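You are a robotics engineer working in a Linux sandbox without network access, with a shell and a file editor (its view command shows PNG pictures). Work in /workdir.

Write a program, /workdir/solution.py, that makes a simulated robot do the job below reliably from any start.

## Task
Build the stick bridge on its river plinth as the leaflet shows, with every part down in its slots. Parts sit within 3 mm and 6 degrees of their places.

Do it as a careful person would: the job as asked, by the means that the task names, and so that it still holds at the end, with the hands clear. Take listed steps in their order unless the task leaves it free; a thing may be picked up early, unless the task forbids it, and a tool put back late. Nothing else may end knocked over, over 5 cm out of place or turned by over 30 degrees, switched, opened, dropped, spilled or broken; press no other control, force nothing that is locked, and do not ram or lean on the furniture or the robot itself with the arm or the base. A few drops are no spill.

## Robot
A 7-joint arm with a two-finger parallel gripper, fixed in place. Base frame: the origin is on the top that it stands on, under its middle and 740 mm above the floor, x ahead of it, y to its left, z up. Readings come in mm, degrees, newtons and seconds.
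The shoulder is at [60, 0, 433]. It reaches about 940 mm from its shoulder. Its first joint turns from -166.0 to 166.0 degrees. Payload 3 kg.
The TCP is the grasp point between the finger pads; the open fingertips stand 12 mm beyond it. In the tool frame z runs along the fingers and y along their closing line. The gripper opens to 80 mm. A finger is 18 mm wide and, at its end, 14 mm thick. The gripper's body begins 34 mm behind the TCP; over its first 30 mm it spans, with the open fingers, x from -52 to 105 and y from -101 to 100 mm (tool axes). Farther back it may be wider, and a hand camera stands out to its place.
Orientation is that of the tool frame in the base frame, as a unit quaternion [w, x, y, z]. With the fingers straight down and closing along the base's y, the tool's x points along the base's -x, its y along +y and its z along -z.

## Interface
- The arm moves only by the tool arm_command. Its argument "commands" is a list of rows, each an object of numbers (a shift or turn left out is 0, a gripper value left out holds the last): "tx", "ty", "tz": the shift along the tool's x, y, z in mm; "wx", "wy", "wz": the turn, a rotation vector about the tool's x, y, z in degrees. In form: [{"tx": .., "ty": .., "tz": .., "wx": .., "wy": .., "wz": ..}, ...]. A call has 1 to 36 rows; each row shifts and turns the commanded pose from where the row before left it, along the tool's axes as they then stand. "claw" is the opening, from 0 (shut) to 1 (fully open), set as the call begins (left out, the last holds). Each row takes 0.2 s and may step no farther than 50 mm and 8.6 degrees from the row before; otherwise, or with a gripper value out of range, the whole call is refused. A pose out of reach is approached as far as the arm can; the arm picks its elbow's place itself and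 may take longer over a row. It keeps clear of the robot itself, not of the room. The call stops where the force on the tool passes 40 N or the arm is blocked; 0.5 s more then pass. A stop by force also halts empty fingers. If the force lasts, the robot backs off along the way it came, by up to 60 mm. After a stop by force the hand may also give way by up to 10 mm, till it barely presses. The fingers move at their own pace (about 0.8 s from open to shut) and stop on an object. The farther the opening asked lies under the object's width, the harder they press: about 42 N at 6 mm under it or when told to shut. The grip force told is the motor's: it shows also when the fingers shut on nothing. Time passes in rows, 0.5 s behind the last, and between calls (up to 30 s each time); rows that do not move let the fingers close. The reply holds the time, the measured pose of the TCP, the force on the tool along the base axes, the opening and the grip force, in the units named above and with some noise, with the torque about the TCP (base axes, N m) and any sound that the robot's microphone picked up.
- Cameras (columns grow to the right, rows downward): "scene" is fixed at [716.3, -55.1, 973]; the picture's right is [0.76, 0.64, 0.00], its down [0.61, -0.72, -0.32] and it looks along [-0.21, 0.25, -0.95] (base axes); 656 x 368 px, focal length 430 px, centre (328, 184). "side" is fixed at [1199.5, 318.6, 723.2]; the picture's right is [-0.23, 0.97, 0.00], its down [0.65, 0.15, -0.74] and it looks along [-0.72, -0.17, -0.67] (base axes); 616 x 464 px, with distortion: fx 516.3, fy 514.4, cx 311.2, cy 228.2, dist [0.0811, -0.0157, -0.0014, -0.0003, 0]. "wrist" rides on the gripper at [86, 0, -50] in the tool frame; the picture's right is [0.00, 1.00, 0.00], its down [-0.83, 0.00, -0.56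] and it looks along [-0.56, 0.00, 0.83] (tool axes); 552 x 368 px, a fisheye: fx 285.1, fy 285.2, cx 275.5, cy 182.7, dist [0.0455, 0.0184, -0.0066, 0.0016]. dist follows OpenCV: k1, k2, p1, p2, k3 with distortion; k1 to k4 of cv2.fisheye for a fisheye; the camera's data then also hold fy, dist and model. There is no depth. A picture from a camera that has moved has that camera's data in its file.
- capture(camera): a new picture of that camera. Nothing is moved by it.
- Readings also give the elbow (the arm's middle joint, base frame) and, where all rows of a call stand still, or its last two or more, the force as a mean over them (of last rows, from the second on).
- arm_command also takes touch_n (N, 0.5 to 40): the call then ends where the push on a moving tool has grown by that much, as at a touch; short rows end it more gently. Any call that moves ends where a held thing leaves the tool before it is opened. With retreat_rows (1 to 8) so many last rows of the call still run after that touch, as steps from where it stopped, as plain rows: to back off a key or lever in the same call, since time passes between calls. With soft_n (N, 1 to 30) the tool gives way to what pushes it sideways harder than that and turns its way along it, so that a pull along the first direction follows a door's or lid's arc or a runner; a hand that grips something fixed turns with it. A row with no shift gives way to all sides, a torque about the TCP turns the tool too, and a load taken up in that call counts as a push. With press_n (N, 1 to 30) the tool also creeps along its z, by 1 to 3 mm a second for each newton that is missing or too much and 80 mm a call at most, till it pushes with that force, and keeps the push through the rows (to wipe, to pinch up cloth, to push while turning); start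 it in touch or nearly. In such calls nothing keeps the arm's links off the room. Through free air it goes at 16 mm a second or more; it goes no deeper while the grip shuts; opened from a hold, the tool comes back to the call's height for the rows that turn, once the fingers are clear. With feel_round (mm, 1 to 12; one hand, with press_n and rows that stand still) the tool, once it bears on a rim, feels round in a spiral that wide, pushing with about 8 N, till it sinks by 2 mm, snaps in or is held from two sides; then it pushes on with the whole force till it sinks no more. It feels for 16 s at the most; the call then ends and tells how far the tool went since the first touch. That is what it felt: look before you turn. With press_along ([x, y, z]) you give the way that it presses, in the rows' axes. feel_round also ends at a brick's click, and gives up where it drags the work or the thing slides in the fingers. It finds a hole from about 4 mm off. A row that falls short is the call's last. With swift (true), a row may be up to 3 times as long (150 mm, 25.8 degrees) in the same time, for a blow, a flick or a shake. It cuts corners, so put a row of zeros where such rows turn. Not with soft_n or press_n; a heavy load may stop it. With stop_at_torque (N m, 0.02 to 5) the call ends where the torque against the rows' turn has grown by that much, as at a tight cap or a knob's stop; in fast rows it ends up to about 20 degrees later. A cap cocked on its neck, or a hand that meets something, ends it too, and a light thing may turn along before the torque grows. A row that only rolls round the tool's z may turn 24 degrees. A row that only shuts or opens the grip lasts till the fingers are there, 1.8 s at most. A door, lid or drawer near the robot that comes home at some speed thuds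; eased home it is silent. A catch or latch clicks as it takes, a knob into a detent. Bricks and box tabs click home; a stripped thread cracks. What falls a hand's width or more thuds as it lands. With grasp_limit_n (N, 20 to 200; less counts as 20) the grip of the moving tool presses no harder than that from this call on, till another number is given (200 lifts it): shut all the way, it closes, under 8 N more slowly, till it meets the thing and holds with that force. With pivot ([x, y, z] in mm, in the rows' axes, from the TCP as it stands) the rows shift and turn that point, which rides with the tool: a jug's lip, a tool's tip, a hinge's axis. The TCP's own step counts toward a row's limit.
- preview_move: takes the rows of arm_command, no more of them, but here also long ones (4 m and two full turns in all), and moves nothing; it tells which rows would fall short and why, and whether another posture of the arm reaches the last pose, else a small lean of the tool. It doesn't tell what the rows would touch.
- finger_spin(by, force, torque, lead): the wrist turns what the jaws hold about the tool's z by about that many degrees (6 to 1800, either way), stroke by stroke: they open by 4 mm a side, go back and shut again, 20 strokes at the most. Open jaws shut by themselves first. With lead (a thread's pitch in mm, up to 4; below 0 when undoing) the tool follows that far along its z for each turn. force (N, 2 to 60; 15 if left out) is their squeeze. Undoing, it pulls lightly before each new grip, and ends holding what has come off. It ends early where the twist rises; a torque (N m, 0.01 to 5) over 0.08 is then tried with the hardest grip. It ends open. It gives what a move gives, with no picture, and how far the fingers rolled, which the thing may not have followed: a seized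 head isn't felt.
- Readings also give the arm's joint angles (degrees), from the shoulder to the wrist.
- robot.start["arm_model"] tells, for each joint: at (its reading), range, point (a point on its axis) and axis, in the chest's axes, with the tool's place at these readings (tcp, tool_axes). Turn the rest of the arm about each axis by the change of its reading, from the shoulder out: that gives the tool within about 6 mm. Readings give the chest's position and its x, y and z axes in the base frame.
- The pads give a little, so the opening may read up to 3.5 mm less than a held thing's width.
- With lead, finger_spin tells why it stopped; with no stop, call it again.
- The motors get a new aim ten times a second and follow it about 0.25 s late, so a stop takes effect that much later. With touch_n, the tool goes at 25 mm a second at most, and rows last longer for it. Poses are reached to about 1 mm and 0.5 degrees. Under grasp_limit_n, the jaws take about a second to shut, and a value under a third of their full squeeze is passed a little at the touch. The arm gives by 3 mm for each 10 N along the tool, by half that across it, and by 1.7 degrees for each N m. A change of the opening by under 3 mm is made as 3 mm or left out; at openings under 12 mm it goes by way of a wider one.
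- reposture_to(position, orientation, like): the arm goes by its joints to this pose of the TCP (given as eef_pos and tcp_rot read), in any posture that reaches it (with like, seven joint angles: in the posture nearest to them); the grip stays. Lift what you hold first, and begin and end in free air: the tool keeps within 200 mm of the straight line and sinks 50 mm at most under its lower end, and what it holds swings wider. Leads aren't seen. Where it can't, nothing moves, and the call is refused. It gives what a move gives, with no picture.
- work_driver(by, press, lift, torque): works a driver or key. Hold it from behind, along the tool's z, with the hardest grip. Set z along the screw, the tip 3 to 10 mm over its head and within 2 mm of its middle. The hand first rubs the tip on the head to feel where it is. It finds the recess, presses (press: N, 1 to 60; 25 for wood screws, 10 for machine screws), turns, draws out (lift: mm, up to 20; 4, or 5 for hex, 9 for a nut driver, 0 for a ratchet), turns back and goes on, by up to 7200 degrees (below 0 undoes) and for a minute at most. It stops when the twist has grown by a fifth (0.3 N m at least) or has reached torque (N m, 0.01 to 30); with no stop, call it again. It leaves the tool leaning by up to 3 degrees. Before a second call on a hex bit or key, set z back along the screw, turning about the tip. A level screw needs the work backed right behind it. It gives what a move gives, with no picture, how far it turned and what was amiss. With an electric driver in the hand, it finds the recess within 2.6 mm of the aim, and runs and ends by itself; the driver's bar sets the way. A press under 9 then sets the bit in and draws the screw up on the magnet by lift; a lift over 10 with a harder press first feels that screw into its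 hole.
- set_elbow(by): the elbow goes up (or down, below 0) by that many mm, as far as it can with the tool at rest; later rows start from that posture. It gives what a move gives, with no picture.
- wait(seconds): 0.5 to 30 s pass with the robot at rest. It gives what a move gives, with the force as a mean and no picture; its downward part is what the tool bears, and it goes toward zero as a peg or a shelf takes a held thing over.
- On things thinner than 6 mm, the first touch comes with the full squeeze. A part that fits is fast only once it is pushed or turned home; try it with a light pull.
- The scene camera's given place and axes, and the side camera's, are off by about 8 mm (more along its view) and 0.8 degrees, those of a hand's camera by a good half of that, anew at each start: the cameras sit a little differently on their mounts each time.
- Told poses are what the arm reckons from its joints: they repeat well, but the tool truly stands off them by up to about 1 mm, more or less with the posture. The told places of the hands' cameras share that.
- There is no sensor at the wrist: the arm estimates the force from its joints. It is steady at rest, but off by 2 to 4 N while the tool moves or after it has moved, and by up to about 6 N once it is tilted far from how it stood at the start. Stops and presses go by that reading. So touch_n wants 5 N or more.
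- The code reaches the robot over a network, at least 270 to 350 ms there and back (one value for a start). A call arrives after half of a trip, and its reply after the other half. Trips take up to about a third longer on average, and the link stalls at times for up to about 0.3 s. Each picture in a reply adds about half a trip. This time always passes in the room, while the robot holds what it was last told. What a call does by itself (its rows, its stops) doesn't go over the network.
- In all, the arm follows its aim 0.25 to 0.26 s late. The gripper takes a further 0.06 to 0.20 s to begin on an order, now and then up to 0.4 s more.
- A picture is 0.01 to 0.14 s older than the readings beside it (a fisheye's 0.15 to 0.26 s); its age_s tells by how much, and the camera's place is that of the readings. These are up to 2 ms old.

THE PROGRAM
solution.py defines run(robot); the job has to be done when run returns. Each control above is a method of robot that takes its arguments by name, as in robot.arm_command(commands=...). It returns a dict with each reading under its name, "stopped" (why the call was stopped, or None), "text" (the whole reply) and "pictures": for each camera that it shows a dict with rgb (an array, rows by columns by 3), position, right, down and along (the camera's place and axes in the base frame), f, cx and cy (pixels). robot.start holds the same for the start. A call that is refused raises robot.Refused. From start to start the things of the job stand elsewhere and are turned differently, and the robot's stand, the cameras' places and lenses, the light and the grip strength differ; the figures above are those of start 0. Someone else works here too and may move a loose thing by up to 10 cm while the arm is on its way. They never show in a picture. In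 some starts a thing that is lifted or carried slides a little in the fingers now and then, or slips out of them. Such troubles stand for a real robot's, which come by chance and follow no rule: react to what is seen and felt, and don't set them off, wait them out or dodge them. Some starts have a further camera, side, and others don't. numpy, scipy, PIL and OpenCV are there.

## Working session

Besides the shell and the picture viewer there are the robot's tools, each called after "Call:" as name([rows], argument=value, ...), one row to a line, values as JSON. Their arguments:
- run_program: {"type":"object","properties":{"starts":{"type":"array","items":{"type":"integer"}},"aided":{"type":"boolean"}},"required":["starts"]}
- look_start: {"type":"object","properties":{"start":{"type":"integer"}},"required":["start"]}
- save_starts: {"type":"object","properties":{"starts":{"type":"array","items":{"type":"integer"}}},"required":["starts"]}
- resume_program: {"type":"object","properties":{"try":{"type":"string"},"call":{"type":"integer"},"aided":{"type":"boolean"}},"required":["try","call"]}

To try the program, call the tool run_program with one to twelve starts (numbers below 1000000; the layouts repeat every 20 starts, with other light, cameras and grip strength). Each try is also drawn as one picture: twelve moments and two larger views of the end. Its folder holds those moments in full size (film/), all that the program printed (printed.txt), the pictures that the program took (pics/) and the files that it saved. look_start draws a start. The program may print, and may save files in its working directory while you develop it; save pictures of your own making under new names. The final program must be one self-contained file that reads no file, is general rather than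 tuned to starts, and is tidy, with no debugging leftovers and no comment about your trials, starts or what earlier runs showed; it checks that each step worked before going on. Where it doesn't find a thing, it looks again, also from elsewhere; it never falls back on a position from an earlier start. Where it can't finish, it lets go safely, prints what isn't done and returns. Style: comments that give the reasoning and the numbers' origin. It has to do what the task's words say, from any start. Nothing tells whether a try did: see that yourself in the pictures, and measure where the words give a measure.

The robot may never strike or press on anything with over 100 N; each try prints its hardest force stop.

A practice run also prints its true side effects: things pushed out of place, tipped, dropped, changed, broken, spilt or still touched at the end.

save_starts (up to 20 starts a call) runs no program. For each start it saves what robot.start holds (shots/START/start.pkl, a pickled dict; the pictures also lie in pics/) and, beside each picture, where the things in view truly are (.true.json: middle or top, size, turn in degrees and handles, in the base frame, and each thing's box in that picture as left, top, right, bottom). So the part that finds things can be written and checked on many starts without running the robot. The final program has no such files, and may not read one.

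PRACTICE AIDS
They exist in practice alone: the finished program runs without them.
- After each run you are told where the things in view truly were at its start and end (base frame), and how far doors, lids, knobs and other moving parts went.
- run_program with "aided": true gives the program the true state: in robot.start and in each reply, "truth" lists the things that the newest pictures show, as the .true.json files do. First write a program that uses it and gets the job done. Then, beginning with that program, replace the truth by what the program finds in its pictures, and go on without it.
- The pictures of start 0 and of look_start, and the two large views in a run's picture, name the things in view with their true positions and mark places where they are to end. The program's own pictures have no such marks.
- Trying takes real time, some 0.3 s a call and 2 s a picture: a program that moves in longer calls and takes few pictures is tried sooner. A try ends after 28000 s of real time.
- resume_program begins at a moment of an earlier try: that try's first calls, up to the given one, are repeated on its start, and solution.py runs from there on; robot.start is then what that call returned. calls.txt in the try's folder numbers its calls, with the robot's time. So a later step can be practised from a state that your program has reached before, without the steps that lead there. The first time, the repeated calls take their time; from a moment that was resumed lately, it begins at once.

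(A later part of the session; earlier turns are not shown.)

```bash
cd /workdir && cat mk.sh && wc -l src/*.py && cat src/a_geometry.py src/b_vision.py
```

```text
#!/bin/bash
cd /workdir; cat src/*.py dev/tail.py $1 > solution.py; python3 -c "import ast;ast.parse(open('solution.py').read())" && wc -l solution.py
  271 src/a_geometry.py
  243 src/b_vision.py
  176 src/c_search.py
  117 src/d_arm.py
  291 src/e_scene.py
  497 src/f_job.py
 1595 total
"""Builds the stick bridge in the leaflet's order: piers, decks, trusses, ties.

The kit's fits have about 0.5 mm of play and 1 mm bevels, while the hand camera's told place is
several mm off. So the program first measures the camera's mount against the plinth, and then
measures every part by fitting the edges of its model to pictures: where it lies, how it sits in
the fingers, where its slots are, and where it has ended up.

Lengths are in mm and angles in degrees. A pose is a 4 x 4 matrix, in the base frame unless said.
"""
import collections
import contextlib
import functools
import itertools

import cv2
import numpy as np
from scipy.ndimage import map_coordinates, maximum_filter1d
from scipy.optimize import least_squares
from scipy.spatial import ConvexHull
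from scipy.spatial.transform import Rotation


# ------------------------------------------------------------------------------------------ poses

def pose(shift=(0, 0, 0), turn=(0, 0, 0)):
    """The pose with this shift and this rotation vector."""
    T = np.eye(4)
    T[:3, :3] = cv2.Rodrigues(np.radians(np.asarray(turn, float)))[0]
    T[:3, 3] = shift
    return T


def inv(T):
    return np.linalg.inv(T)


def moved(T, points):
    return points @ T[:3, :3].T + T[:3, 3]


def turn_of(T):
    return Rotation.from_matrix(T[:3, :3]).as_rotvec(degrees=True)


def heading(v):
    return np.degrees(np.arctan2(v[1], v[0]))


def wrap(angle):
    return (angle + 180) % 360 - 180


def unit(v):
    return v / (np.linalg.norm(v, axis=-1, keepdims=True) + 1e-12)


def raised(T, dz):
    return pose((0, 0, dz)) @ T


def apart(A, B):
    """Distance and angle between two poses."""
    return np.linalg.norm(A[:3, 3] - B[:3, 3]), np.linalg.norm(turn_of(inv(A) @ B))


def between(A, B, share):
    """The pose that lies this share of the way from A to B."""
    T = A @ pose(turn=share * turn_of(inv(A) @ B))
    T[:3, 3] = A[:3, 3] + share * (B[:3, 3] - A[:3, 3])
    return T


def tool_pose(place, yaw, lean=0):
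    """Fingers down, the camera looking toward the heading yaw; a lean over 0 lifts the camera."""
    return pose(place, (0, 0, yaw)) @ pose(turn=(0, 180 + lean, 0))


def yaw_of(tool):
    return heading(tool[:3, 1]) - 90


HALF_TURN = pose(turn=(0, 0, 180))
EQUALS = np.eye(4), HALF_TURN       # the turns that leave a part looking the same
RANDOM = np.random.default_rng(0)


# ----------------------------------------------------------------------------------------- shapes

def prism(outline, axis, low, high):
    """The corners of a convex outline that is drawn out along an axis."""
    outline = np.array(outline, float)
    return np.vstack([np.insert(outline, axis, end, axis=1) for end in (low, high)])


def box(x, y, z):
    return np.array(list(itertools.product(x, y, z)), float)


def rounded(half_length, radius, middle=0):
    """The outline of a stick with round ends."""
    arc = np.radians(np.linspace(-90, 90, 7))
    return [(side * (half_length - radius + radius * np.cos(a)), middle + radius * np.sin(a))
            for side in (1, -1) for a in arc]


def both_sides(axis, *solids):
    mirror = np.where(np.arange(3) == axis, -1, 1)
    return [*solids, *(solid * mirror for solid in solids)]


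class Shape:
    """A union of convex solids, with points along its edges for fitting and for clearance tests.

    marks are further edges that show in a picture: pairs of end points on a face that looks up.
    """

    def __init__(self, solids, marks=(), spacing=2.5):
        hulls = [ConvexHull(solid) for solid in solids]
        faces = [np.unique(hull.equations.round(6), axis=0) for hull in hulls]
        most = max(map(len, faces))
        self.planes = np.array([np.resize(f, (most, 4)) for f in faces], np.float32)
        self.corners = np.vstack(solids)
        self.low, self.high = self.corners.min(0), self.corners.max(0)
        self.middle = (self.low + self.high) / 2
        self.radius = np.linalg.norm(self.high - self.middle)

        def along(a, b, count):
            return a + (b - a) * (np.arange(count)[:, None] + 0.5) / count

        def edge(a, b, *normals):
            """Short edges get closer points: they alone tell where a long part lies lengthwise."""
            length = np.linalg.norm(b - a)
            count = int(min(length, 1.6 * np.sqrt(length)) + 0.9)
            return [np.r_[point, unit(b - a), *normals] for point in along(a, b, count)]

        rows, skins = [], []
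        for hull in hulls:
            skins.append([hull.points])
            for i, corner in itertools.product(range(len(hull.simplices)), range(3)):
                j = hull.neighbors[i, corner]
                one, other = hull.equations[i, :3], hull.equations[j, :3]
                if i < j and one @ other < 0.9999:
                    a, b = hull.points[np.delete(hull.simplices[i], corner)]
                    rows += edge(a, b, one, other)
                    skins[-1].append(along(a, b, int(np.linalg.norm(b - a) / spacing)))
        self.outlines = [np.vstack(skin) for skin in skins]
        self.skin, rows = np.vstack(self.outlines), np.array(rows)
        # An edge that another solid covers or continues is no edge of the whole.
        at, one, other = rows[:, :3], rows[:, 6:9], rows[:, 9:]
        free = np.all([self.distance(at + 0.2 * unit(way)) > 0
                       for way in (one + other, one - other, other - one)], axis=0)
        rows = rows[free]
        sharp = np.sum(rows[:, 6:9] * rows[:, 9:], axis=1) < 0.5
        up = (0, 0, 1)
        drawn = [row for a, b in marks for row in edge(np.array(a), np.array(b), up, up)]
        self.sharp = np.r_[sharp, np.ones(len(drawn), bool)]
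        rows = np.vstack([rows, *drawn])
        self.points, self.tangents, self.normals = rows[:, :3], rows[:, 3:6], rows[:, 6:]
        scatter = RANDOM.uniform(self.low - 8, self.high + 8, (20000, 3))
        outside = self.distance(scatter)
        self.inner, self.around = scatter[outside < -0.8][:150], scatter[np.abs(outside - 6) < 2][:150]

    def distance(self, points):
        """How far points lie outside (a lower bound; below 0 inside)."""
        sides = self.planes[..., :3] @ points.T.astype(np.float32) + self.planes[..., 3:]
        return sides.max(1).min(0)

    def hides(self, eye, points):
        """Whether the shape lies between the eye and each point."""
        start = (self.planes[..., :3] @ eye + self.planes[..., 3])[..., None].astype(np.float32)
        rate = self.planes[..., :3] @ (points - eye).T.astype(np.float32)
        cut = -start / np.where(np.abs(rate) < 1e-6, 1e-6, rate)
        enter = np.where(rate <= -1e-6, cut, 0).max(1)
        leave = np.where(rate > -1e-6, cut, 1).min(1)
        return (enter < leave).any(0)


def clearance(shape, T, other, other_T):
    """The gap between two placed shapes; exact only where it is small."""
    gap = 50.0
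    if np.linalg.norm(moved(T, shape.middle) - moved(other_T, other.middle)) \
            > shape.radius + other.radius + gap:
        return gap
    into = inv(other_T) @ T
    for solid, points in ((other, moved(into, shape.skin)), (shape, moved(inv(into), other.skin))):
        near = np.all((points > solid.low - 20) & (points < solid.high + 20), axis=1)
        gap = min(gap, solid.distance(points[near]).min() if near.any() else 20.0)
    return gap


def overlap(shape, T, other, other_T):
    """Whether two placed shapes take up the same room, by more than a fit's error."""
    return np.mean(other.distance(moved(inv(other_T) @ T, shape.inner)) < 0) > 0.1


# ---------------------------------------------------------------------------------------- the kit
# The sizes are those of the kit's parts, measured in close pictures to about 0.3 mm. Each part has
# x along it, y across it and z up, and looks the same after a half turn about z.

MODEL_ERROR = 0.3
BOARD_Z = 19        # top of the craft board over the table
BAY = 57            # the trusses' bay: ties are one bay apart and piers two
TRUSS_Y = 33        # middle of the piers' slots
POCKET_Z = 4        # floor of the plinth's pockets over its foot
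PIER_SEAT = 30      # decks and trusses rest this high on a pier
TRUSS_TOP = 61.5    # top chord's top over the bottom chord's underside
TIE_TEETH = 7       # a tie's teeth reach this far under its stick


def plinth_shape():
    bank = prism([(125.5, 4), (125.5, 10), (126.5, 11), (145, 11), (145, 4)], 1, -55, 55)
    water = prism([(11.5, 4), (11.5, 10), (12.5, 11), (101.5, 11), (102.5, 10), (102.5, 4)],
                  1, -43.5, 43.5)
    rail = prism([(42.5, 4), (42.5, 10), (43.5, 11), (55, 11), (55, 4)], 0, -126.5, 126.5)
    marks = [((x * 125.7, y * 44, 11.01), (x * 125.7, y * 54, 11.01))      # green meets blue
             for x in (1, -1) for y in (1, -1)]
    for middle, side in itertools.product((-2 * BAY, 0, 2 * BAY), (1, -1)):  # the pockets' floors
        marks += [((middle - 10, side * 42.45, 4.01), (middle + 10, side * 42.45, 4.01)),
                  ((middle + side * 11.45, -41, 4.01), (middle + side * 11.45, 41, 4.01))]
    return Shape([box((-145, 145), (-55, 55), (0, 4)), *both_sides(0, bank, water),
                  *both_sides(1, rail)], marks, spacing=3)


def pier_shape():
    outer = prism([(36.5, 30), (36.5, 39), (37.5, 40), (42, 40), (42, 30)], 1, -11, 11)
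    inner = prism([(26, 30), (26, 39), (27, 40), (28.5, 40), (29.5, 39), (29.5, 30)], 1, -11, 11)
    rib = prism([(-1.5, 30), (-1.5, 35), (-0.7, 36), (0.7, 36), (1.5, 35), (1.5, 30)], 0, -26, 26)
    return Shape([box((-42, 42), (-11, 11), (0, 30)), rib, *both_sides(0, outer, inner)], spacing=2)


def deck_shape():
    runner = box((-54.8, 54.8), (16, 25), (0, 6))
    joints = [((x, -6, 8.01), (x, 6, 8.01)) for x in range(-45, 46, 10)]     # between its planks
    return Shape([box((-54.8, 54.8), (-25, 25), (6, 8)), *both_sides(1, runner)], joints)


def truss_shape():
    """Its origin is on the underside of the bottom chord; two lugs hang 6 mm below that."""
    top = TRUSS_TOP
    chords = [prism(rounded(127, 4.5, 4.5), 1, 1, 3), prism(rounded(90, 4.5, top - 4.5), 1, 1, 3)]
    braces = [prism([(foot - 4.6, 4.5), (foot + 4.6, 4.5), (head + 4.6, top - 4.5),
                     (head - 4.6, top - 4.5)], 1, -1, 1)
              for foot, head in BAY * np.array([(0, 0.5), (1, 0.5), (1, 1.5), (2, 1.5)])]
    lug = (6.7, top), (6.7, 65), (8.7, 67), (12, 67), (12, top)
    lugs = [prism([(x + side * u, z) for u, z in lug], 1, -3, 3)
            for x, side in ((0, 1), (BAY, -1), (BAY, 1))]
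    hanging = prism([(12, 0), (12, -3), (15, -6), (18, -6), (18, 0)], 1, -3, 3)
    feet = [((x + side * u, -3, top + 0.01), (x + side * u, 3, top + 0.01))
            for x in (-BAY, 0, BAY) for side in (1, -1) for u in (6.7, 12)]
    return Shape([*both_sides(1, *chords), *both_sides(0, *braces, *lugs, hanging)], feet)


def tie_shape():
    inner = prism([(22, 7), (22, 0), (26.5, 0), (29.5, 3), (29.5, 7)], 1, -6, 6)
    outer = prism([(44, 7), (44, 0), (39.5, 0), (36.5, 3), (36.5, 7)], 1, -6, 6)
    return Shape([prism(rounded(48, 6), 2, 7, 13), *both_sides(0, inner, outer)], spacing=1.5)


SHAPES = {'plinth': plinth_shape(), 'pier': pier_shape(), 'deck': deck_shape(),
          'truss': truss_shape(), 'tie': tie_shape()}
# The board, with the four cleats that hold the plinth, in the plinth's frame.
BOARD = Shape([box((-370, 370), (-195, 105), (-BOARD_Z, 0)), *both_sides(0, box((146, 154), (-22, 22), (0, 6))),
               *both_sides(1, box((-22, 22), (56, 64), (0, 6)))], spacing=10)
# Decks and trusses come on racks that are fixed to the board; each is in the frame of its part.
RACKS = {'deck': Shape(both_sides(0, box((39, 45), (-25, 25), (-8, 0)))),
         'truss': Shape(both_sides(0, box((72, 88), (-11, 11), (-8, 9))))}


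def over_board(points, margin):
    """Whether points, in the plinth's frame, lie over the board grown by a margin."""
    return np.all(((points > BOARD.low - margin) & (points < BOARD.high + margin))[..., :2], -1)


# --------------------------------------------------------------------------------------- pictures

def camera_pose(picture):
    """The camera's told pose: x right, y down, z along its view."""
    T = pose(picture['position'])
    axes = np.column_stack([picture[name] for name in ('right', 'down', 'along')])
    T[:3, :3] = Rotation.from_matrix(axes).as_matrix()
    return T


def sample(image, pixels):
    """The image's values at pixels (any shape, last axis column and row); 0 outside."""
    flat = pixels.reshape(-1, 2).astype(np.float32)
    grid = np.resize(flat, (len(flat) // 1024 + 1, 1024, 2))     # remap limits a side's length
    values = cv2.remap(image, grid, None, cv2.INTER_LINEAR)
    return values.reshape(-1, *image.shape[2:])[:len(flat)].reshape(pixels.shape[:-1] + image.shape[2:])


def ramp(value, low, high):
    return np.clip((value - low) / (high - low), 0, 1)


def colours(rgb):
    """How surely each pixel shows each of the kit's materials (0 to 1).

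    Ratios of the channels hardly change with the light. In the logarithms of red/green and
    green/blue, grey is near (0.05, 0.05), the board (0.5, 0.2), the woods (0.1, 0.3) to (0.55, 0.85)
    and the ties (0.2, 0.9); only the plinth's blue and green have less red than green.
    """
    r, g, b = cv2.split(np.log(rgb + 12))
    red, yellow = r - g, g - b
    paint = ramp(-red, 0.03, 0.1)
    bleached = ramp(rgb[..., 1], 238, 248) * ramp(yellow, 0.03, 0.06)     # a deck in full light
    wood = np.maximum(ramp(yellow - red / 3, 0.11, 0.18), bleached) * (1 - paint)
    return {'paint': paint, 'wood': wood, 'yellow': ramp(yellow - 1.5 * red, 0.25, 0.45) * wood,
            'board': ramp(red, 0.25, 0.35) * (1 - wood)}


class View:
    """One picture, with the pose of its camera and the things of the robot that show in it."""

    def __init__(self, picture, camera, tool=None, blockers=()):
        self.picture, self.camera, self.tool, self.blockers = picture, camera, tool, list(blockers)
        self.rgb = cv2.GaussianBlur(picture['rgb'].astype(np.float32), (0, 0), 0.7)
        # Edges of colour count for more than edges of brightness, which shadows and grain make too.
        r, g, b = cv2.split(self.rgb)
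        self.tones = cv2.merge([(r + g + b) / 3, 1.2 * (r - g), 1.5 * (g - b)])
        self.slopes = {}
        self.colours = colours(self.rgb)

    def pixels(self, points, frame=np.eye(4)):
        """Where points, given in a frame, show in the picture (OpenCV's lens models)."""
        x, y, z = np.moveaxis(moved(inv(self.camera) @ frame, points), -1, 0)
        p, k = self.picture, self.picture.get('dist', np.zeros(5))
        if p.get('model') == 'fisheye':
            r = np.hypot(x, y) + 1e-9
            angle = np.minimum(np.arctan2(r, z), 1.5)
            scale = angle * np.polyval([*k[::-1], 1], angle ** 2) / r
        else:
            z = np.maximum(z, 1)
            r2 = np.minimum((x * x + y * y) / (z * z), 1)
            scale = (1 + r2 * (k[0] + r2 * k[1])) / z
        return np.stack([p['f'] * x * scale + p['cx'], p.get('fy', p['f']) * y * scale + p['cy']], -1)

    def shows(self, pixels, border=3):
        rows, columns = self.rgb.shape[:2]
        return np.all((pixels > border) & (pixels < (columns - 1 - border, rows - 1 - border)), -1)

    def hidden(self, points, frame, others):
        """Whether any of the placed shapes, or the hand, hides each point."""
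        eye, hidden = self.camera[:3, 3], np.zeros(len(points), bool)
        points = moved(frame, points)
        rays = unit(points - eye)
        for shape, T in [*others, *self.blockers]:
            to_middle = moved(T, shape.middle) - eye
            near = ~hidden & (np.linalg.norm(np.cross(rays, to_middle), axis=1) < shape.radius)
            if near.any():
                into = inv(T)
                hidden[near] = shape.hides(moved(into, eye), moved(into, points[near]))
        return hidden

    def uncovered(self, placed):
        """A mask of the pixels that show neither the hand nor any of the placed shapes."""
        mask = np.ones(self.rgb.shape[:2], np.uint8)
        for shape, T in [*placed, *self.blockers]:
            for outline in shape.outlines:
                ahead = moved(inv(self.camera) @ T, outline)[:, 2] > 5
                if ahead.sum() > 2:
                    pixels = self.pixels(outline[ahead], T).round().astype(np.int32)
                    cv2.fillConvexPoly(mask, cv2.convexHull(pixels), 0)
        return cv2.erode(mask, np.ones((7, 7), np.uint8), borderValue=0)

    def filled(self, shape, T, colour, others):
        """For each of a shape's inner points that is in view, whether the picture has this colour."""
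        pixels = self.pixels(shape.inner, T)
        return sample(self.colours[colour], pixels)[self.shows(pixels) & ~self.hidden(shape.inner, T, others)]

    def edges(self, shape, T, placed):
        """A shape's edge points that no placed shape hides, and the edges' directions there."""
        sight = unit(moved(inv(T), self.camera[:3, 3]) - shape.points)
        one, other = (np.sum(n * sight, 1) for n in np.split(shape.normals, 2, axis=1))
        outline = (one > 0) != (other > 0)
        # A face that is seen nearly edge-on is too thin a stripe to have two edges.
        crease = shape.sharp & (np.minimum(one, other) > 0.2)
        crosswise = np.abs(np.sum(shape.tangents * sight, 1)) < 0.95
        use = np.flatnonzero((outline | crease) & crosswise & self.shows(self.pixels(shape.points, T)))
        lifted = shape.points[use] + 0.15 * unit(shape.normals[use, :3] + shape.normals[use, 3:])
        use = use[~self.hidden(lifted, T, placed)]
        return shape.points[use], shape.tangents[use]

    def across(self, points, tangents, T):
        """Pixels of edge points, with the unit vectors across their edges."""
        at = self.pixels(points, T)
        along = unit(self.pixels(points + 0.2 * tangents, T) - at)
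        return at, along[..., ::-1] * (1, -1)

    def zoom(self, points, T):
        """Pixels to the mm at each point."""
        return self.picture['f'] / np.linalg.norm(moved(T, points) - self.camera[:3, 3], axis=1)

    def match(self, at, normal, reach):
        """How far across each edge the picture's own edge lies, and how clear that is (0 to 1)."""
        most = np.ceil(np.max(reach)) + 8
        steps = np.arange(-most, most + 0.1, 0.5)
        lines = at[:, None] + steps[:, None] * normal[:, None]
        along = (normal[:, ::-1] * (1, -1))[:, None]
        profile = sum(sample(self.tones, lines + k * along) for k in (-1.2, 0, 1.2)) / 3
        slope = np.linalg.norm(profile[:, 2:] - profile[:, :-2], axis=2)
        slope *= self.shows(lines[:, 1:-1], 1) / (30 + profile[:, 12:-12, 0].mean(1, keepdims=True))
        before, here, after, steps = slope[:, 11:-13], slope[:, 12:-12], slope[:, 13:-11], steps[13:-13]
        # Grain and stacked sticks make rows of edges; a part's own edge has a quiet side.
        busy = cv2.dilate(slope, np.ones((1, 9)))
        strength = np.maximum(here - np.minimum(busy[:, 4:-20], busy[:, 20:-4]), 0)
        merit = ((here >= before) & (here > after)) * np.minimum(strength, 0.25) ** 0.7 \
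            * np.exp(-(steps / np.reshape(reach, (-1, 1))) ** 2)
        pick = np.arange(len(at)), merit.argmax(1)
        before, here, after = before[pick], here[pick], after[pick]
        fine = np.clip(0.5 * (before - after) / (before - 2 * here + after - 1e-9), -1, 1)
        return steps[pick[1]] + 0.5 * fine, ramp(strength[pick], 0.01, 0.06) * (merit[pick] > 0)

    def edginess(self, at, normal, blur):
        """How much the picture has an edge of this direction near each pixel (0 to 1)."""
        if blur not in self.slopes:
            light = 30 + cv2.GaussianBlur(self.tones[..., 0], (0, 0), 3)
            dx, dy = (cv2.Sobel(self.tones, -1, k, 1 - k) / 8 / light[..., None] for k in (1, 0))
            # With its angle doubled, an edge's direction can be averaged whichever side is lighter.
            field = cv2.merge([np.sum(dx * dx - dy * dy, 2), np.sum(2 * dx * dy, 2)])
            size = np.linalg.norm(field, axis=2, keepdims=True) + 1e-9
            field *= np.clip((np.sqrt(size) - 0.015) / 0.12, 0, 1) / size
            self.slopes[blur] = cv2.GaussianBlur(field, (0, 0), blur)
        field = sample(self.slopes[blur], at)
        x, y = normal[..., 0], normal[..., 1]
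        return np.maximum(field[..., 0] * (x * x - y * y) + field[..., 1] * 2 * x * y, 0)


ROUNDS = ((2, 4), (1, 3), (0.5, 2), (0.4, 1.5))      # an edge is sought within so many mm or pixels


def adjust(group, views, place, spread, others, rounds=ROUNDS):
    """Fits the edges of a rigid group of placed shapes to pictures.

    place(x, view) is the motion of the group for the unknowns x, and spread is how far each unknown
    may be expected to lie from 0. Gives x, and the share of the edges that were found in place.
    """
    spread = np.asarray(spread, float)
    x, share = np.zeros(len(spread)), 0.0
    nudges = np.eye(len(x)) * 0.01
    for mm, pixels in rounds:
        found = []
        for view in views:
            motion, nudged = place(x, view), [place(x + d, view) for d in nudges]
            placed = [(shape, motion @ T) for shape, T in group]
            for shape, T in group:
                points, tangents = view.edges(shape, motion @ T, [*placed, *others])
                if len(points):
                    at, normal = view.across(points, tangents, motion @ T)
                    zoom = view.zoom(points, motion @ T)
                    reach = np.maximum(pixels, mm * zoom)
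                    found.append(np.column_stack(
                        [*view.match(at, normal, reach), reach, np.maximum(1, MODEL_ERROR * zoom),
                         *(np.sum((view.pixels(points, M @ T) - at) * normal, 1) / 0.01 for M in nudged)]))
        if sum(map(len, found)) < 20:
            return x, 0.0
        found = np.vstack(found)
        (miss, clear, reach, play), slope = found[:, :4].T, found[:, 4:]
        step = np.zeros(len(x))
        for scale in np.geomspace(1, 0.3, 5):       # sheds wrong matches by degrees
            weight = clear / play ** 2 / (1 + ((miss - slope @ step) / (scale * reach)) ** 2) ** 2
            step = np.linalg.solve(slope.T @ (weight[:, None] * slope) + np.diag(spread ** -2),
                                   slope.T @ (weight * miss) - x / spread ** 2)
        x = x + step
        share = np.mean(clear * np.exp(-((miss - slope @ step) / play) ** 2 / 2))
    return x, share


def fit_group(group, frame, views, others, spread, rounds=ROUNDS):
    """The motion that fits a group; spread is for shifts and turns along the frame's axes."""
    back = inv(frame)

    def place(x, view=None):
        return frame @ pose(x[:3], x[3:]) @ back

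    x, share = adjust(group, views, place, spread, others, rounds)
    return place(x), share


def fit(shape, T, views, others, spread, frame=None):
    """A shape's pose near T; spread is about its middle along the base axes, or in a given frame."""
    frame = pose(moved(T, shape.middle)) if frame is None else frame
    motion, share = fit_group([(shape, T)], frame, views, others, spread)
    return motion @ T, share


def ranked(shape, poses, views, others, step):
    """Poses that lie step mm apart near the first one, those that meet most edges first."""
    poses = np.array(poses)
    turns, score = poses[:, :3, :3].transpose(0, 2, 1), np.zeros(len(poses))
    for view in views:
        points, tangents = view.edges(shape, poses[0], [(shape, poses[0]), *others])
        if len(points):
            every = len(points) // 150 + 1
            blur = max(1, round(step * np.median(view.zoom(points, poses[0])) / 2))
            points, tangents = points[::every], tangents[::every]
            at, normal = view.across(points @ turns + poses[:, None, :3, 3], tangents @ turns, np.eye(4))
            score += every * view.edginess(at, normal, blur).sum(1)
    return poses[np.argsort(-score)]


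def best_fit(shape, poses, step, views, others, spread, frame=None):
    """The best fit from the first pose and from the likeliest others, and its share of edges.

    Wood grain and the joints between sticks are edges too, so one fit alone may lock on to them.
    The first pose is the expected one: a fit from another must be clearly better.
    """
    starts = [poses[0]]
    for T in ranked(shape, poses, views, others, step)[:300]:
        if len(starts) < 7 and all(np.abs(moved(T - old, shape.corners)).max() > 2 * step for old in starts):
            starts.append(T)
    fits = [fit(shape, T, views, others, spread, frame) for T in starts]
    T, _ = max(fits, key=lambda found: found[1] + 0.03 * (found is fits[0]))
    return fit(shape, T, views, others, spread, frame)
```

```bash
cd /workdir && cat src/c_search.py src/d_arm.py
```

```text
# ----------------------------------------------------------------------------------------- search

class Plan:
    """A level grid over the table, on which pictures are laid out as if seen from straight above."""

    def __init__(self, frame, half_x, half_y, cell):
        self.frame, self.cell = frame, cell
        self.x, self.y = np.meshgrid(np.arange(-half_x, half_x + 1, cell),
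                                     np.arange(-half_y, half_y + 1, cell))

    def points(self, z):
        flat = np.stack([self.x, self.y, np.zeros(self.x.shape)], -1)
        return moved(self.frame, flat) * (1, 1, 0) + (0, 0, z)

    def layer(self, views, colour, z, known=()):
        """Where at height z all pictures that have a say show a colour: the things that high."""
        points = self.points(z)
        least = np.full(self.x.shape, 2, np.float32)
        for view in views:
            pixels = view.pixels(points)
            shown = sample(view.uncovered(known), pixels) > 0
            least[shown] = np.minimum(least, sample(view.colours[colour], pixels))[shown]
        return np.where(least > 1, 0, least)

    def stencil(self, outlines, yaw, grow=0):
        """Convex outlines, turned by yaw about the stencil's middle and grown by so many mm."""
        half = int((max(np.linalg.norm(o[:, :2], axis=1).max() for o in outlines) + 15) / self.cell)
        fine = np.zeros((8 * half + 4,) * 2, np.uint8)       # four times as fine, for soft borders
        for outline in outlines:
            corners = moved(pose(turn=(0, 0, yaw)), outline)[:, :2] * 4 / self.cell + 4 * half + 1.5
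            cv2.fillConvexPoly(fine, cv2.convexHull(corners.round().astype(np.int32)), 1)
        inside = cv2.distanceTransform(1 - fine, cv2.DIST_L2, 3) <= 4 * grow / self.cell
        return cv2.resize(inside.astype(np.float32), (2 * half + 1,) * 2, interpolation=cv2.INTER_AREA)

    def matches(self, layer, outlines, count, turns=180):
        """The level poses where the layer fills the outlines best and a rim round them least."""
        radius = max(np.linalg.norm(o[:, :2], axis=1).max() for o in outlines)
        yaws = np.arange(0, turns, min(8, np.degrees(2.5 * self.cell / radius)))
        best, best_yaw = np.full(layer.shape, -1.0), np.zeros(layer.shape)
        for yaw in yaws:
            inside = self.stencil(outlines, yaw)
            rim = self.stencil(outlines, yaw, 13) - self.stencil(outlines, yaw, 4)
            score = cv2.filter2D(layer, -1, inside / inside.sum() - 1.5 * rim / rim.sum(),
                                 borderType=cv2.BORDER_REPLICATE)
            best_yaw[score > best] = yaw
            best = np.maximum(best, score)
        found = []
        for _ in range(count):
            peak = np.unravel_index(best.argmax(), best.shape)
            T = pose((self.x[peak], self.y[peak], 0), (0, 0, best_yaw[peak]))
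            found.append((best[peak], raised(self.frame, -self.frame[2, 3]) @ T))
            along, across, _ = np.abs(moved(inv(T), np.dstack([self.x, self.y, 0 * self.x]))).transpose(2, 0, 1)
            best[(along < 0.7 * radius) & (across < 15)] = -1
        return found


def either_way(most, step):
    """0 first, then steps of this size up to most on both sides."""
    return sorted(np.arange(-(most // step), most // step + 1) * step, key=abs)


def locate(shape, T, views, others, reach, turn, spread):
    """Finds a shape that lies within reach mm and turn degrees of T: its pose and share of edges."""
    step, at = max(reach / 5, 1), pose(moved(T, shape.middle))
    turned = [at @ pose(turn=(0, 0, a)) @ inv(at) @ T
              for a in either_way(turn, np.degrees(step / shape.radius))]
    shifts = [pose((x, y, 0)) for x, y in itertools.product(either_way(reach, step), repeat=2)]
    poses = (np.array(shifts)[:, None] @ turned).reshape(-1, 4, 4)
    return best_fit(shape, poses, step, views, others, spread)


def pin_down(shape, T, views, others, spread):
    """As locate, for a stencil's match: that of a long part may be far off along its length."""
    T, _ = locate(shape, T, views, others, 5, 5, spread)
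    slid = [T @ pose((x, 0, 0)) for x in either_way(0.4 * shape.radius, 1)]
    return best_fit(shape, slid, 1, views, others, spread)


def jittered(shape, poses, step):
    """Poses of a shape, shifted and turned at random so that its corners move by about step mm."""
    size = shape.high - shape.middle
    levers = np.hypot(np.roll(size, 1), np.roll(size, 2))
    jitter = np.tile(np.eye(4), (len(poses), 1, 1))
    jitter[:, :3, :3] = Rotation.from_rotvec(RANDOM.normal(0, step / levers, (len(poses), 3))).as_matrix()
    jitter[:, :3, 3] = RANDOM.normal(0, step, (len(poses), 3))
    return poses @ pose(shape.middle) @ jitter @ pose(-shape.middle)


def overturns(shape):
    """No turn, and a half turn about a shape's length."""
    return [pose(shape.middle, (a, 0, 0)) @ pose(-shape.middle) for a in (0, 180)]


class Space:
    """A block of cells over the table, for finding a part that may lie in any way.

    A cell is 1 where all pictures show the part's colour, and -1 where one picture rules it out or
    where there is no room. Pixels that a known part of that colour covers have no say. Nor has the
    colour where it shows beside the board, for the floor and the leaflet may look like wood.
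    """

    CELL = 2.5

    def __init__(self, middle, half, views, colour, alike, unlike, firm, board):
        self.low = np.array([*(middle[:2] - half), 0])
        counts = (np.array([2 * half, 2 * half, 150]) / self.CELL).astype(int)
        self.cells = (self.low + self.CELL * np.moveaxis(np.indices(counts), 0, -1)).astype(np.float32)
        self.views, self.firm, self.solid = views, firm, [*alike, *unlike, *firm]
        says = []
        for view in views:
            say = (2 * view.colours[colour] - 1) * view.uncovered(alike)
            say = np.where(view.uncovered(unlike), say, say.clip(0))
            say, rays = sample(say, view.pixels(self.cells)), self.cells - view.camera[:3, 3]
            behind = moved(inv(board), self.cells - rays * self.cells[..., 2:] / rays[..., 2:].clip(None, -1))
            says.append(np.where(over_board(behind, 25), say, say.clip(None, 0)))
        against = np.min(says, 0).clip(-1, 0)
        self.value = against + (1 + against) * np.mean(np.clip(says, 0, 1), 0)
        for shape, T in self.solid:
            corners = moved(T, shape.corners)
            near = np.all((self.cells > corners.min(0)) & (self.cells < corners.max(0)), -1)
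            inside = shape.distance(moved(inv(T), self.cells[near])) < -1
            self.value[near] = np.where(inside, -1, self.value[near])

    def score(self, shape, poses):
        """High where a shape is filled and has nothing around it."""
        def values(points):
            at = points @ poses[:, :3, :3].transpose(0, 2, 1) + poses[:, None, :3, 3]
            at = np.moveaxis((at - self.low) / self.CELL, -1, 0)
            return map_coordinates(self.value, at, order=1, cval=-1)

        return values(shape.inner).mean(1) - values(shape.around).clip(0).mean(1)

    def breed(self, shape, rest):
        """A pose that scores well, bred from random ones that begin with the turn rest."""
        chance = self.value.clip(0.001).ravel().astype(float) ** 3
        cells = self.cells.reshape(-1, 3)[RANDOM.choice(chance.size, 4000, p=chance / chance.sum())]
        poses = np.array([pose(cell, (0, 0, RANDOM.uniform(0, 360))) @ rest @ pose(-RANDOM.choice(shape.inner))
                          for cell in cells])
        # A truss nearly covers itself when it is moved by some bays or half bays, or turned over.
        leaps = np.array([pose((x, 0, 0)) @ turn for x in either_way(shape.radius, 2) for turn in overturns(shape)])
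        for step in np.geomspace(5, 0.4, 16):
            best = poses[np.argsort(-self.score(shape, poses))[:len(poses) // 15]]
            poses = np.vstack([best, jittered(shape, np.resize(best, (1200, 4, 4)), step), best[0] @ leaps])
        return poses[0]

    def rests(self, shape, T):
        """Whether a shape neither cuts into what is firm nor floats."""
        def gap(things):
            return min(moved(T, shape.corners)[:, 2].min(), *(clearance(shape, T, *thing) for thing in things))

        return gap(self.firm) > -4 and gap(self.solid) < 5

    def polish(self, shape, T):
        near = jittered(shape, np.array([T] * 3000), 2)
        slid = [T @ pose((x, 0, 0)) for x in either_way(0.15 * shape.radius, 1)]
        T, share = best_fit(shape, [*slid, *near], 1.5, self.views, self.solid, (3, 3, 3, 4, 4, 4))
        return T, share * self.rests(shape, T)

    def find(self, shape):
        """The pose in which a shape shows best, and its share of edges.

        The colours bring it near. Which side is down they can hardly tell, but the edges can.
        """
        found = []
        for turn in ((0, 0, 0), (90, 0, 0), (-90, 0, 0), (180, 0, 0), (0, 90, 0)):
            found.append(self.polish(shape, self.breed(shape, pose(turn=turn))))
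            debug('   hunt', turn, vec(found[-1][0]), found[-1][1])
        T, _ = max(found, key=lambda fitted: fitted[1])
        found += [self.polish(shape, T @ turn) for turn in overturns(shape)]
        return max(found, key=lambda fitted: fitted[1])


def pose_name(T):
    return f'({T[0, 3]:.0f}, {T[1, 3]:.0f}, {T[2, 3]:.0f})'


# ---------------------------------------------------------------------------------------- the arm

SHOULDER = np.array([60, 0, 433])
FULL_OPENING = 80
PAD_HALF_WIDTH, PAD_TIP = 9, 12      # a finger is 18 mm wide and ends 12 mm beyond the TCP
MID_ROLL = 45       # the last joint is in mid range when the camera looks this far left of outward
# A stop at 40 N takes effect up to 0.35 s late, and the arm pushes with 3.3 N a mm: coming down by
# 7 mm a row, it can't get over 80 N on a thing that it doesn't know of.
MOST_SINK = 7

# The gripper's body, the box on its back, the camera on its stalk and the wrist, in the tool frame.
HAND = Shape([box((-32, 32), (-102, 102), (-110, -34)), box((-52, 0), (-25, 25), (-110, -34)),
              box((0, 110), (-27, 27), (-110, -34)), box((-55, 55), (-55, 55), (-250, -110))], spacing=6)
STAND = Shape([box((-205, 142), (-135, 218), (0, 100))], spacing=10)     # the plate under the arm


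@functools.cache
def fingers(opening, margin=0):
    """Both fingers in the tool frame: the pads, and the shanks that flare out behind them."""
    y, m = opening / 2, margin
    x = PAD_HALF_WIDTH + m
    pad = box((-x, x), (y - m / 2, y + 14 + m), (-11 - m, PAD_TIP))
    shank = prism([(y + 5 - m, -11), (y + 14 + m, -2), (y + 29 + m, -24), (y + 29 + m, -36),
                   (y + 5 - m, -36)], 0, -x - 1, x + 1)
    return Shape(both_sides(1, pad, shank), spacing=3)


class Stuck(Exception):
    """A step that can't be done."""


class Retry(Exception):
    """A step that went wrong, but can be begun again."""


def roll_of(tool):
    """About how far the last joint stands from the middle of its range at this pose."""
    return wrap(yaw_of(tool) - heading(tool[:3, 3] - SHOULDER) - MID_ROLL)


def steps(A, B, shift, turn, sink=np.inf):
    """Poses from A to B, so far apart at most; the hand turns the way its last joint has room for."""
    yaw = wrap(yaw_of(B) - yaw_of(A))
    if abs(yaw) > 30:
        swing = wrap(heading(B[:3, 3] - SHOULDER) - heading(A[:3, 3] - SHOULDER))
        yaw = roll_of(B) - roll_of(A) + swing

    def spun(T, by):
        return pose(T[:3, 3], (0, 0, by)) @ pose(-T[:3, 3]) @ T

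    unspun = spun(B, -yaw)
    distance, tilt = apart(A, unspun)
    count = int(max(distance / shift, (abs(yaw) + tilt) / turn, (A[2, 3] - B[2, 3]) / sink)) + 1
    return [spun(between(A, unspun, k / count), yaw * k / count) for k in range(1, count + 1)]


def rows_along(start, path, *limits):
    rows = []
    for goal in path:
        for T in steps(start, goal, *limits):
            step, start = inv(start) @ T, T
            rows.append(dict(zip(('tx', 'ty', 'tz', 'wx', 'wy', 'wz'),
                                 map(float, [*step[:3, 3], *turn_of(step)]))))
    return rows


class Arm:
    """Moves the tool, and knows where it and its camera are."""

    def __init__(self, robot):
        self.robot = robot
        self.read(robot.start)
        self.told_mount = inv(self.tool) @ camera_pose(robot.start['pictures']['wrist'])
        self.mount = self.told_mount

    def read(self, reply):
        w, x, y, z = reply['tcp_rot']
        self.tool = pose(reply['eef_pos'])
        self.tool[:3, :3] = Rotation.from_quat([x, y, z, w]).as_matrix()
        self.opening, self.stopped = reply['grip_width'], reply.get('stopped')
        self.force = np.array(reply['ft_force'])

    def reaches(self, path):
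        """Whether the arm can follow these poses from where it is."""
        text = self.robot.preview_move(commands=rows_along(self.tool, path, 400, 60))['text']
        return 'fall short' not in text

    def move(self, *path, shift=40, opening=None, **options):
        """Goes straight from pose to pose, shift mm a row; tells whether nothing stopped it."""
        rows = rows_along(self.tool, path, shift, 8.4, MOST_SINK)
        if opening is not None:
            options['claw'] = min(opening / FULL_OPENING, 1)
        for first in range(0, len(rows), 36):
            reply = self.robot.arm_command(commands=rows[first:first + 36], **options)
            self.read(reply)
            if self.stopped or 'out of reach' in reply['text']:
                break
        return not self.stopped

    def settle(self, goal, tolerance=0.4):
        """Goes to a pose closely: friction in the joints leaves a single move up to 1.3 mm off."""
        for _ in range(4):
            miss = (self.tool[:3, 3] - goal[:3, 3]) * (1, 1, 0.5)
            if max(np.linalg.norm(miss), apart(self.tool, goal)[1]) < tolerance or not self.move(goal, shift=15):
                break

    def set_opening(self, opening):
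        self.read(self.robot.arm_command(commands=[{}], claw=opening / FULL_OPENING))

    def look(self):
        """A picture from the hand. Its axes tell the tool's turn more finely than the readings do."""
        picture = self.robot.capture(camera='wrist')['pictures']['wrist']
        self.tool[:3, :3] = (camera_pose(picture) @ inv(self.told_mount))[:3, :3]
        tool = self.tool.copy()
        return View(picture, tool @ self.mount, tool, [(fingers(round(self.opening), 1), tool)])
```

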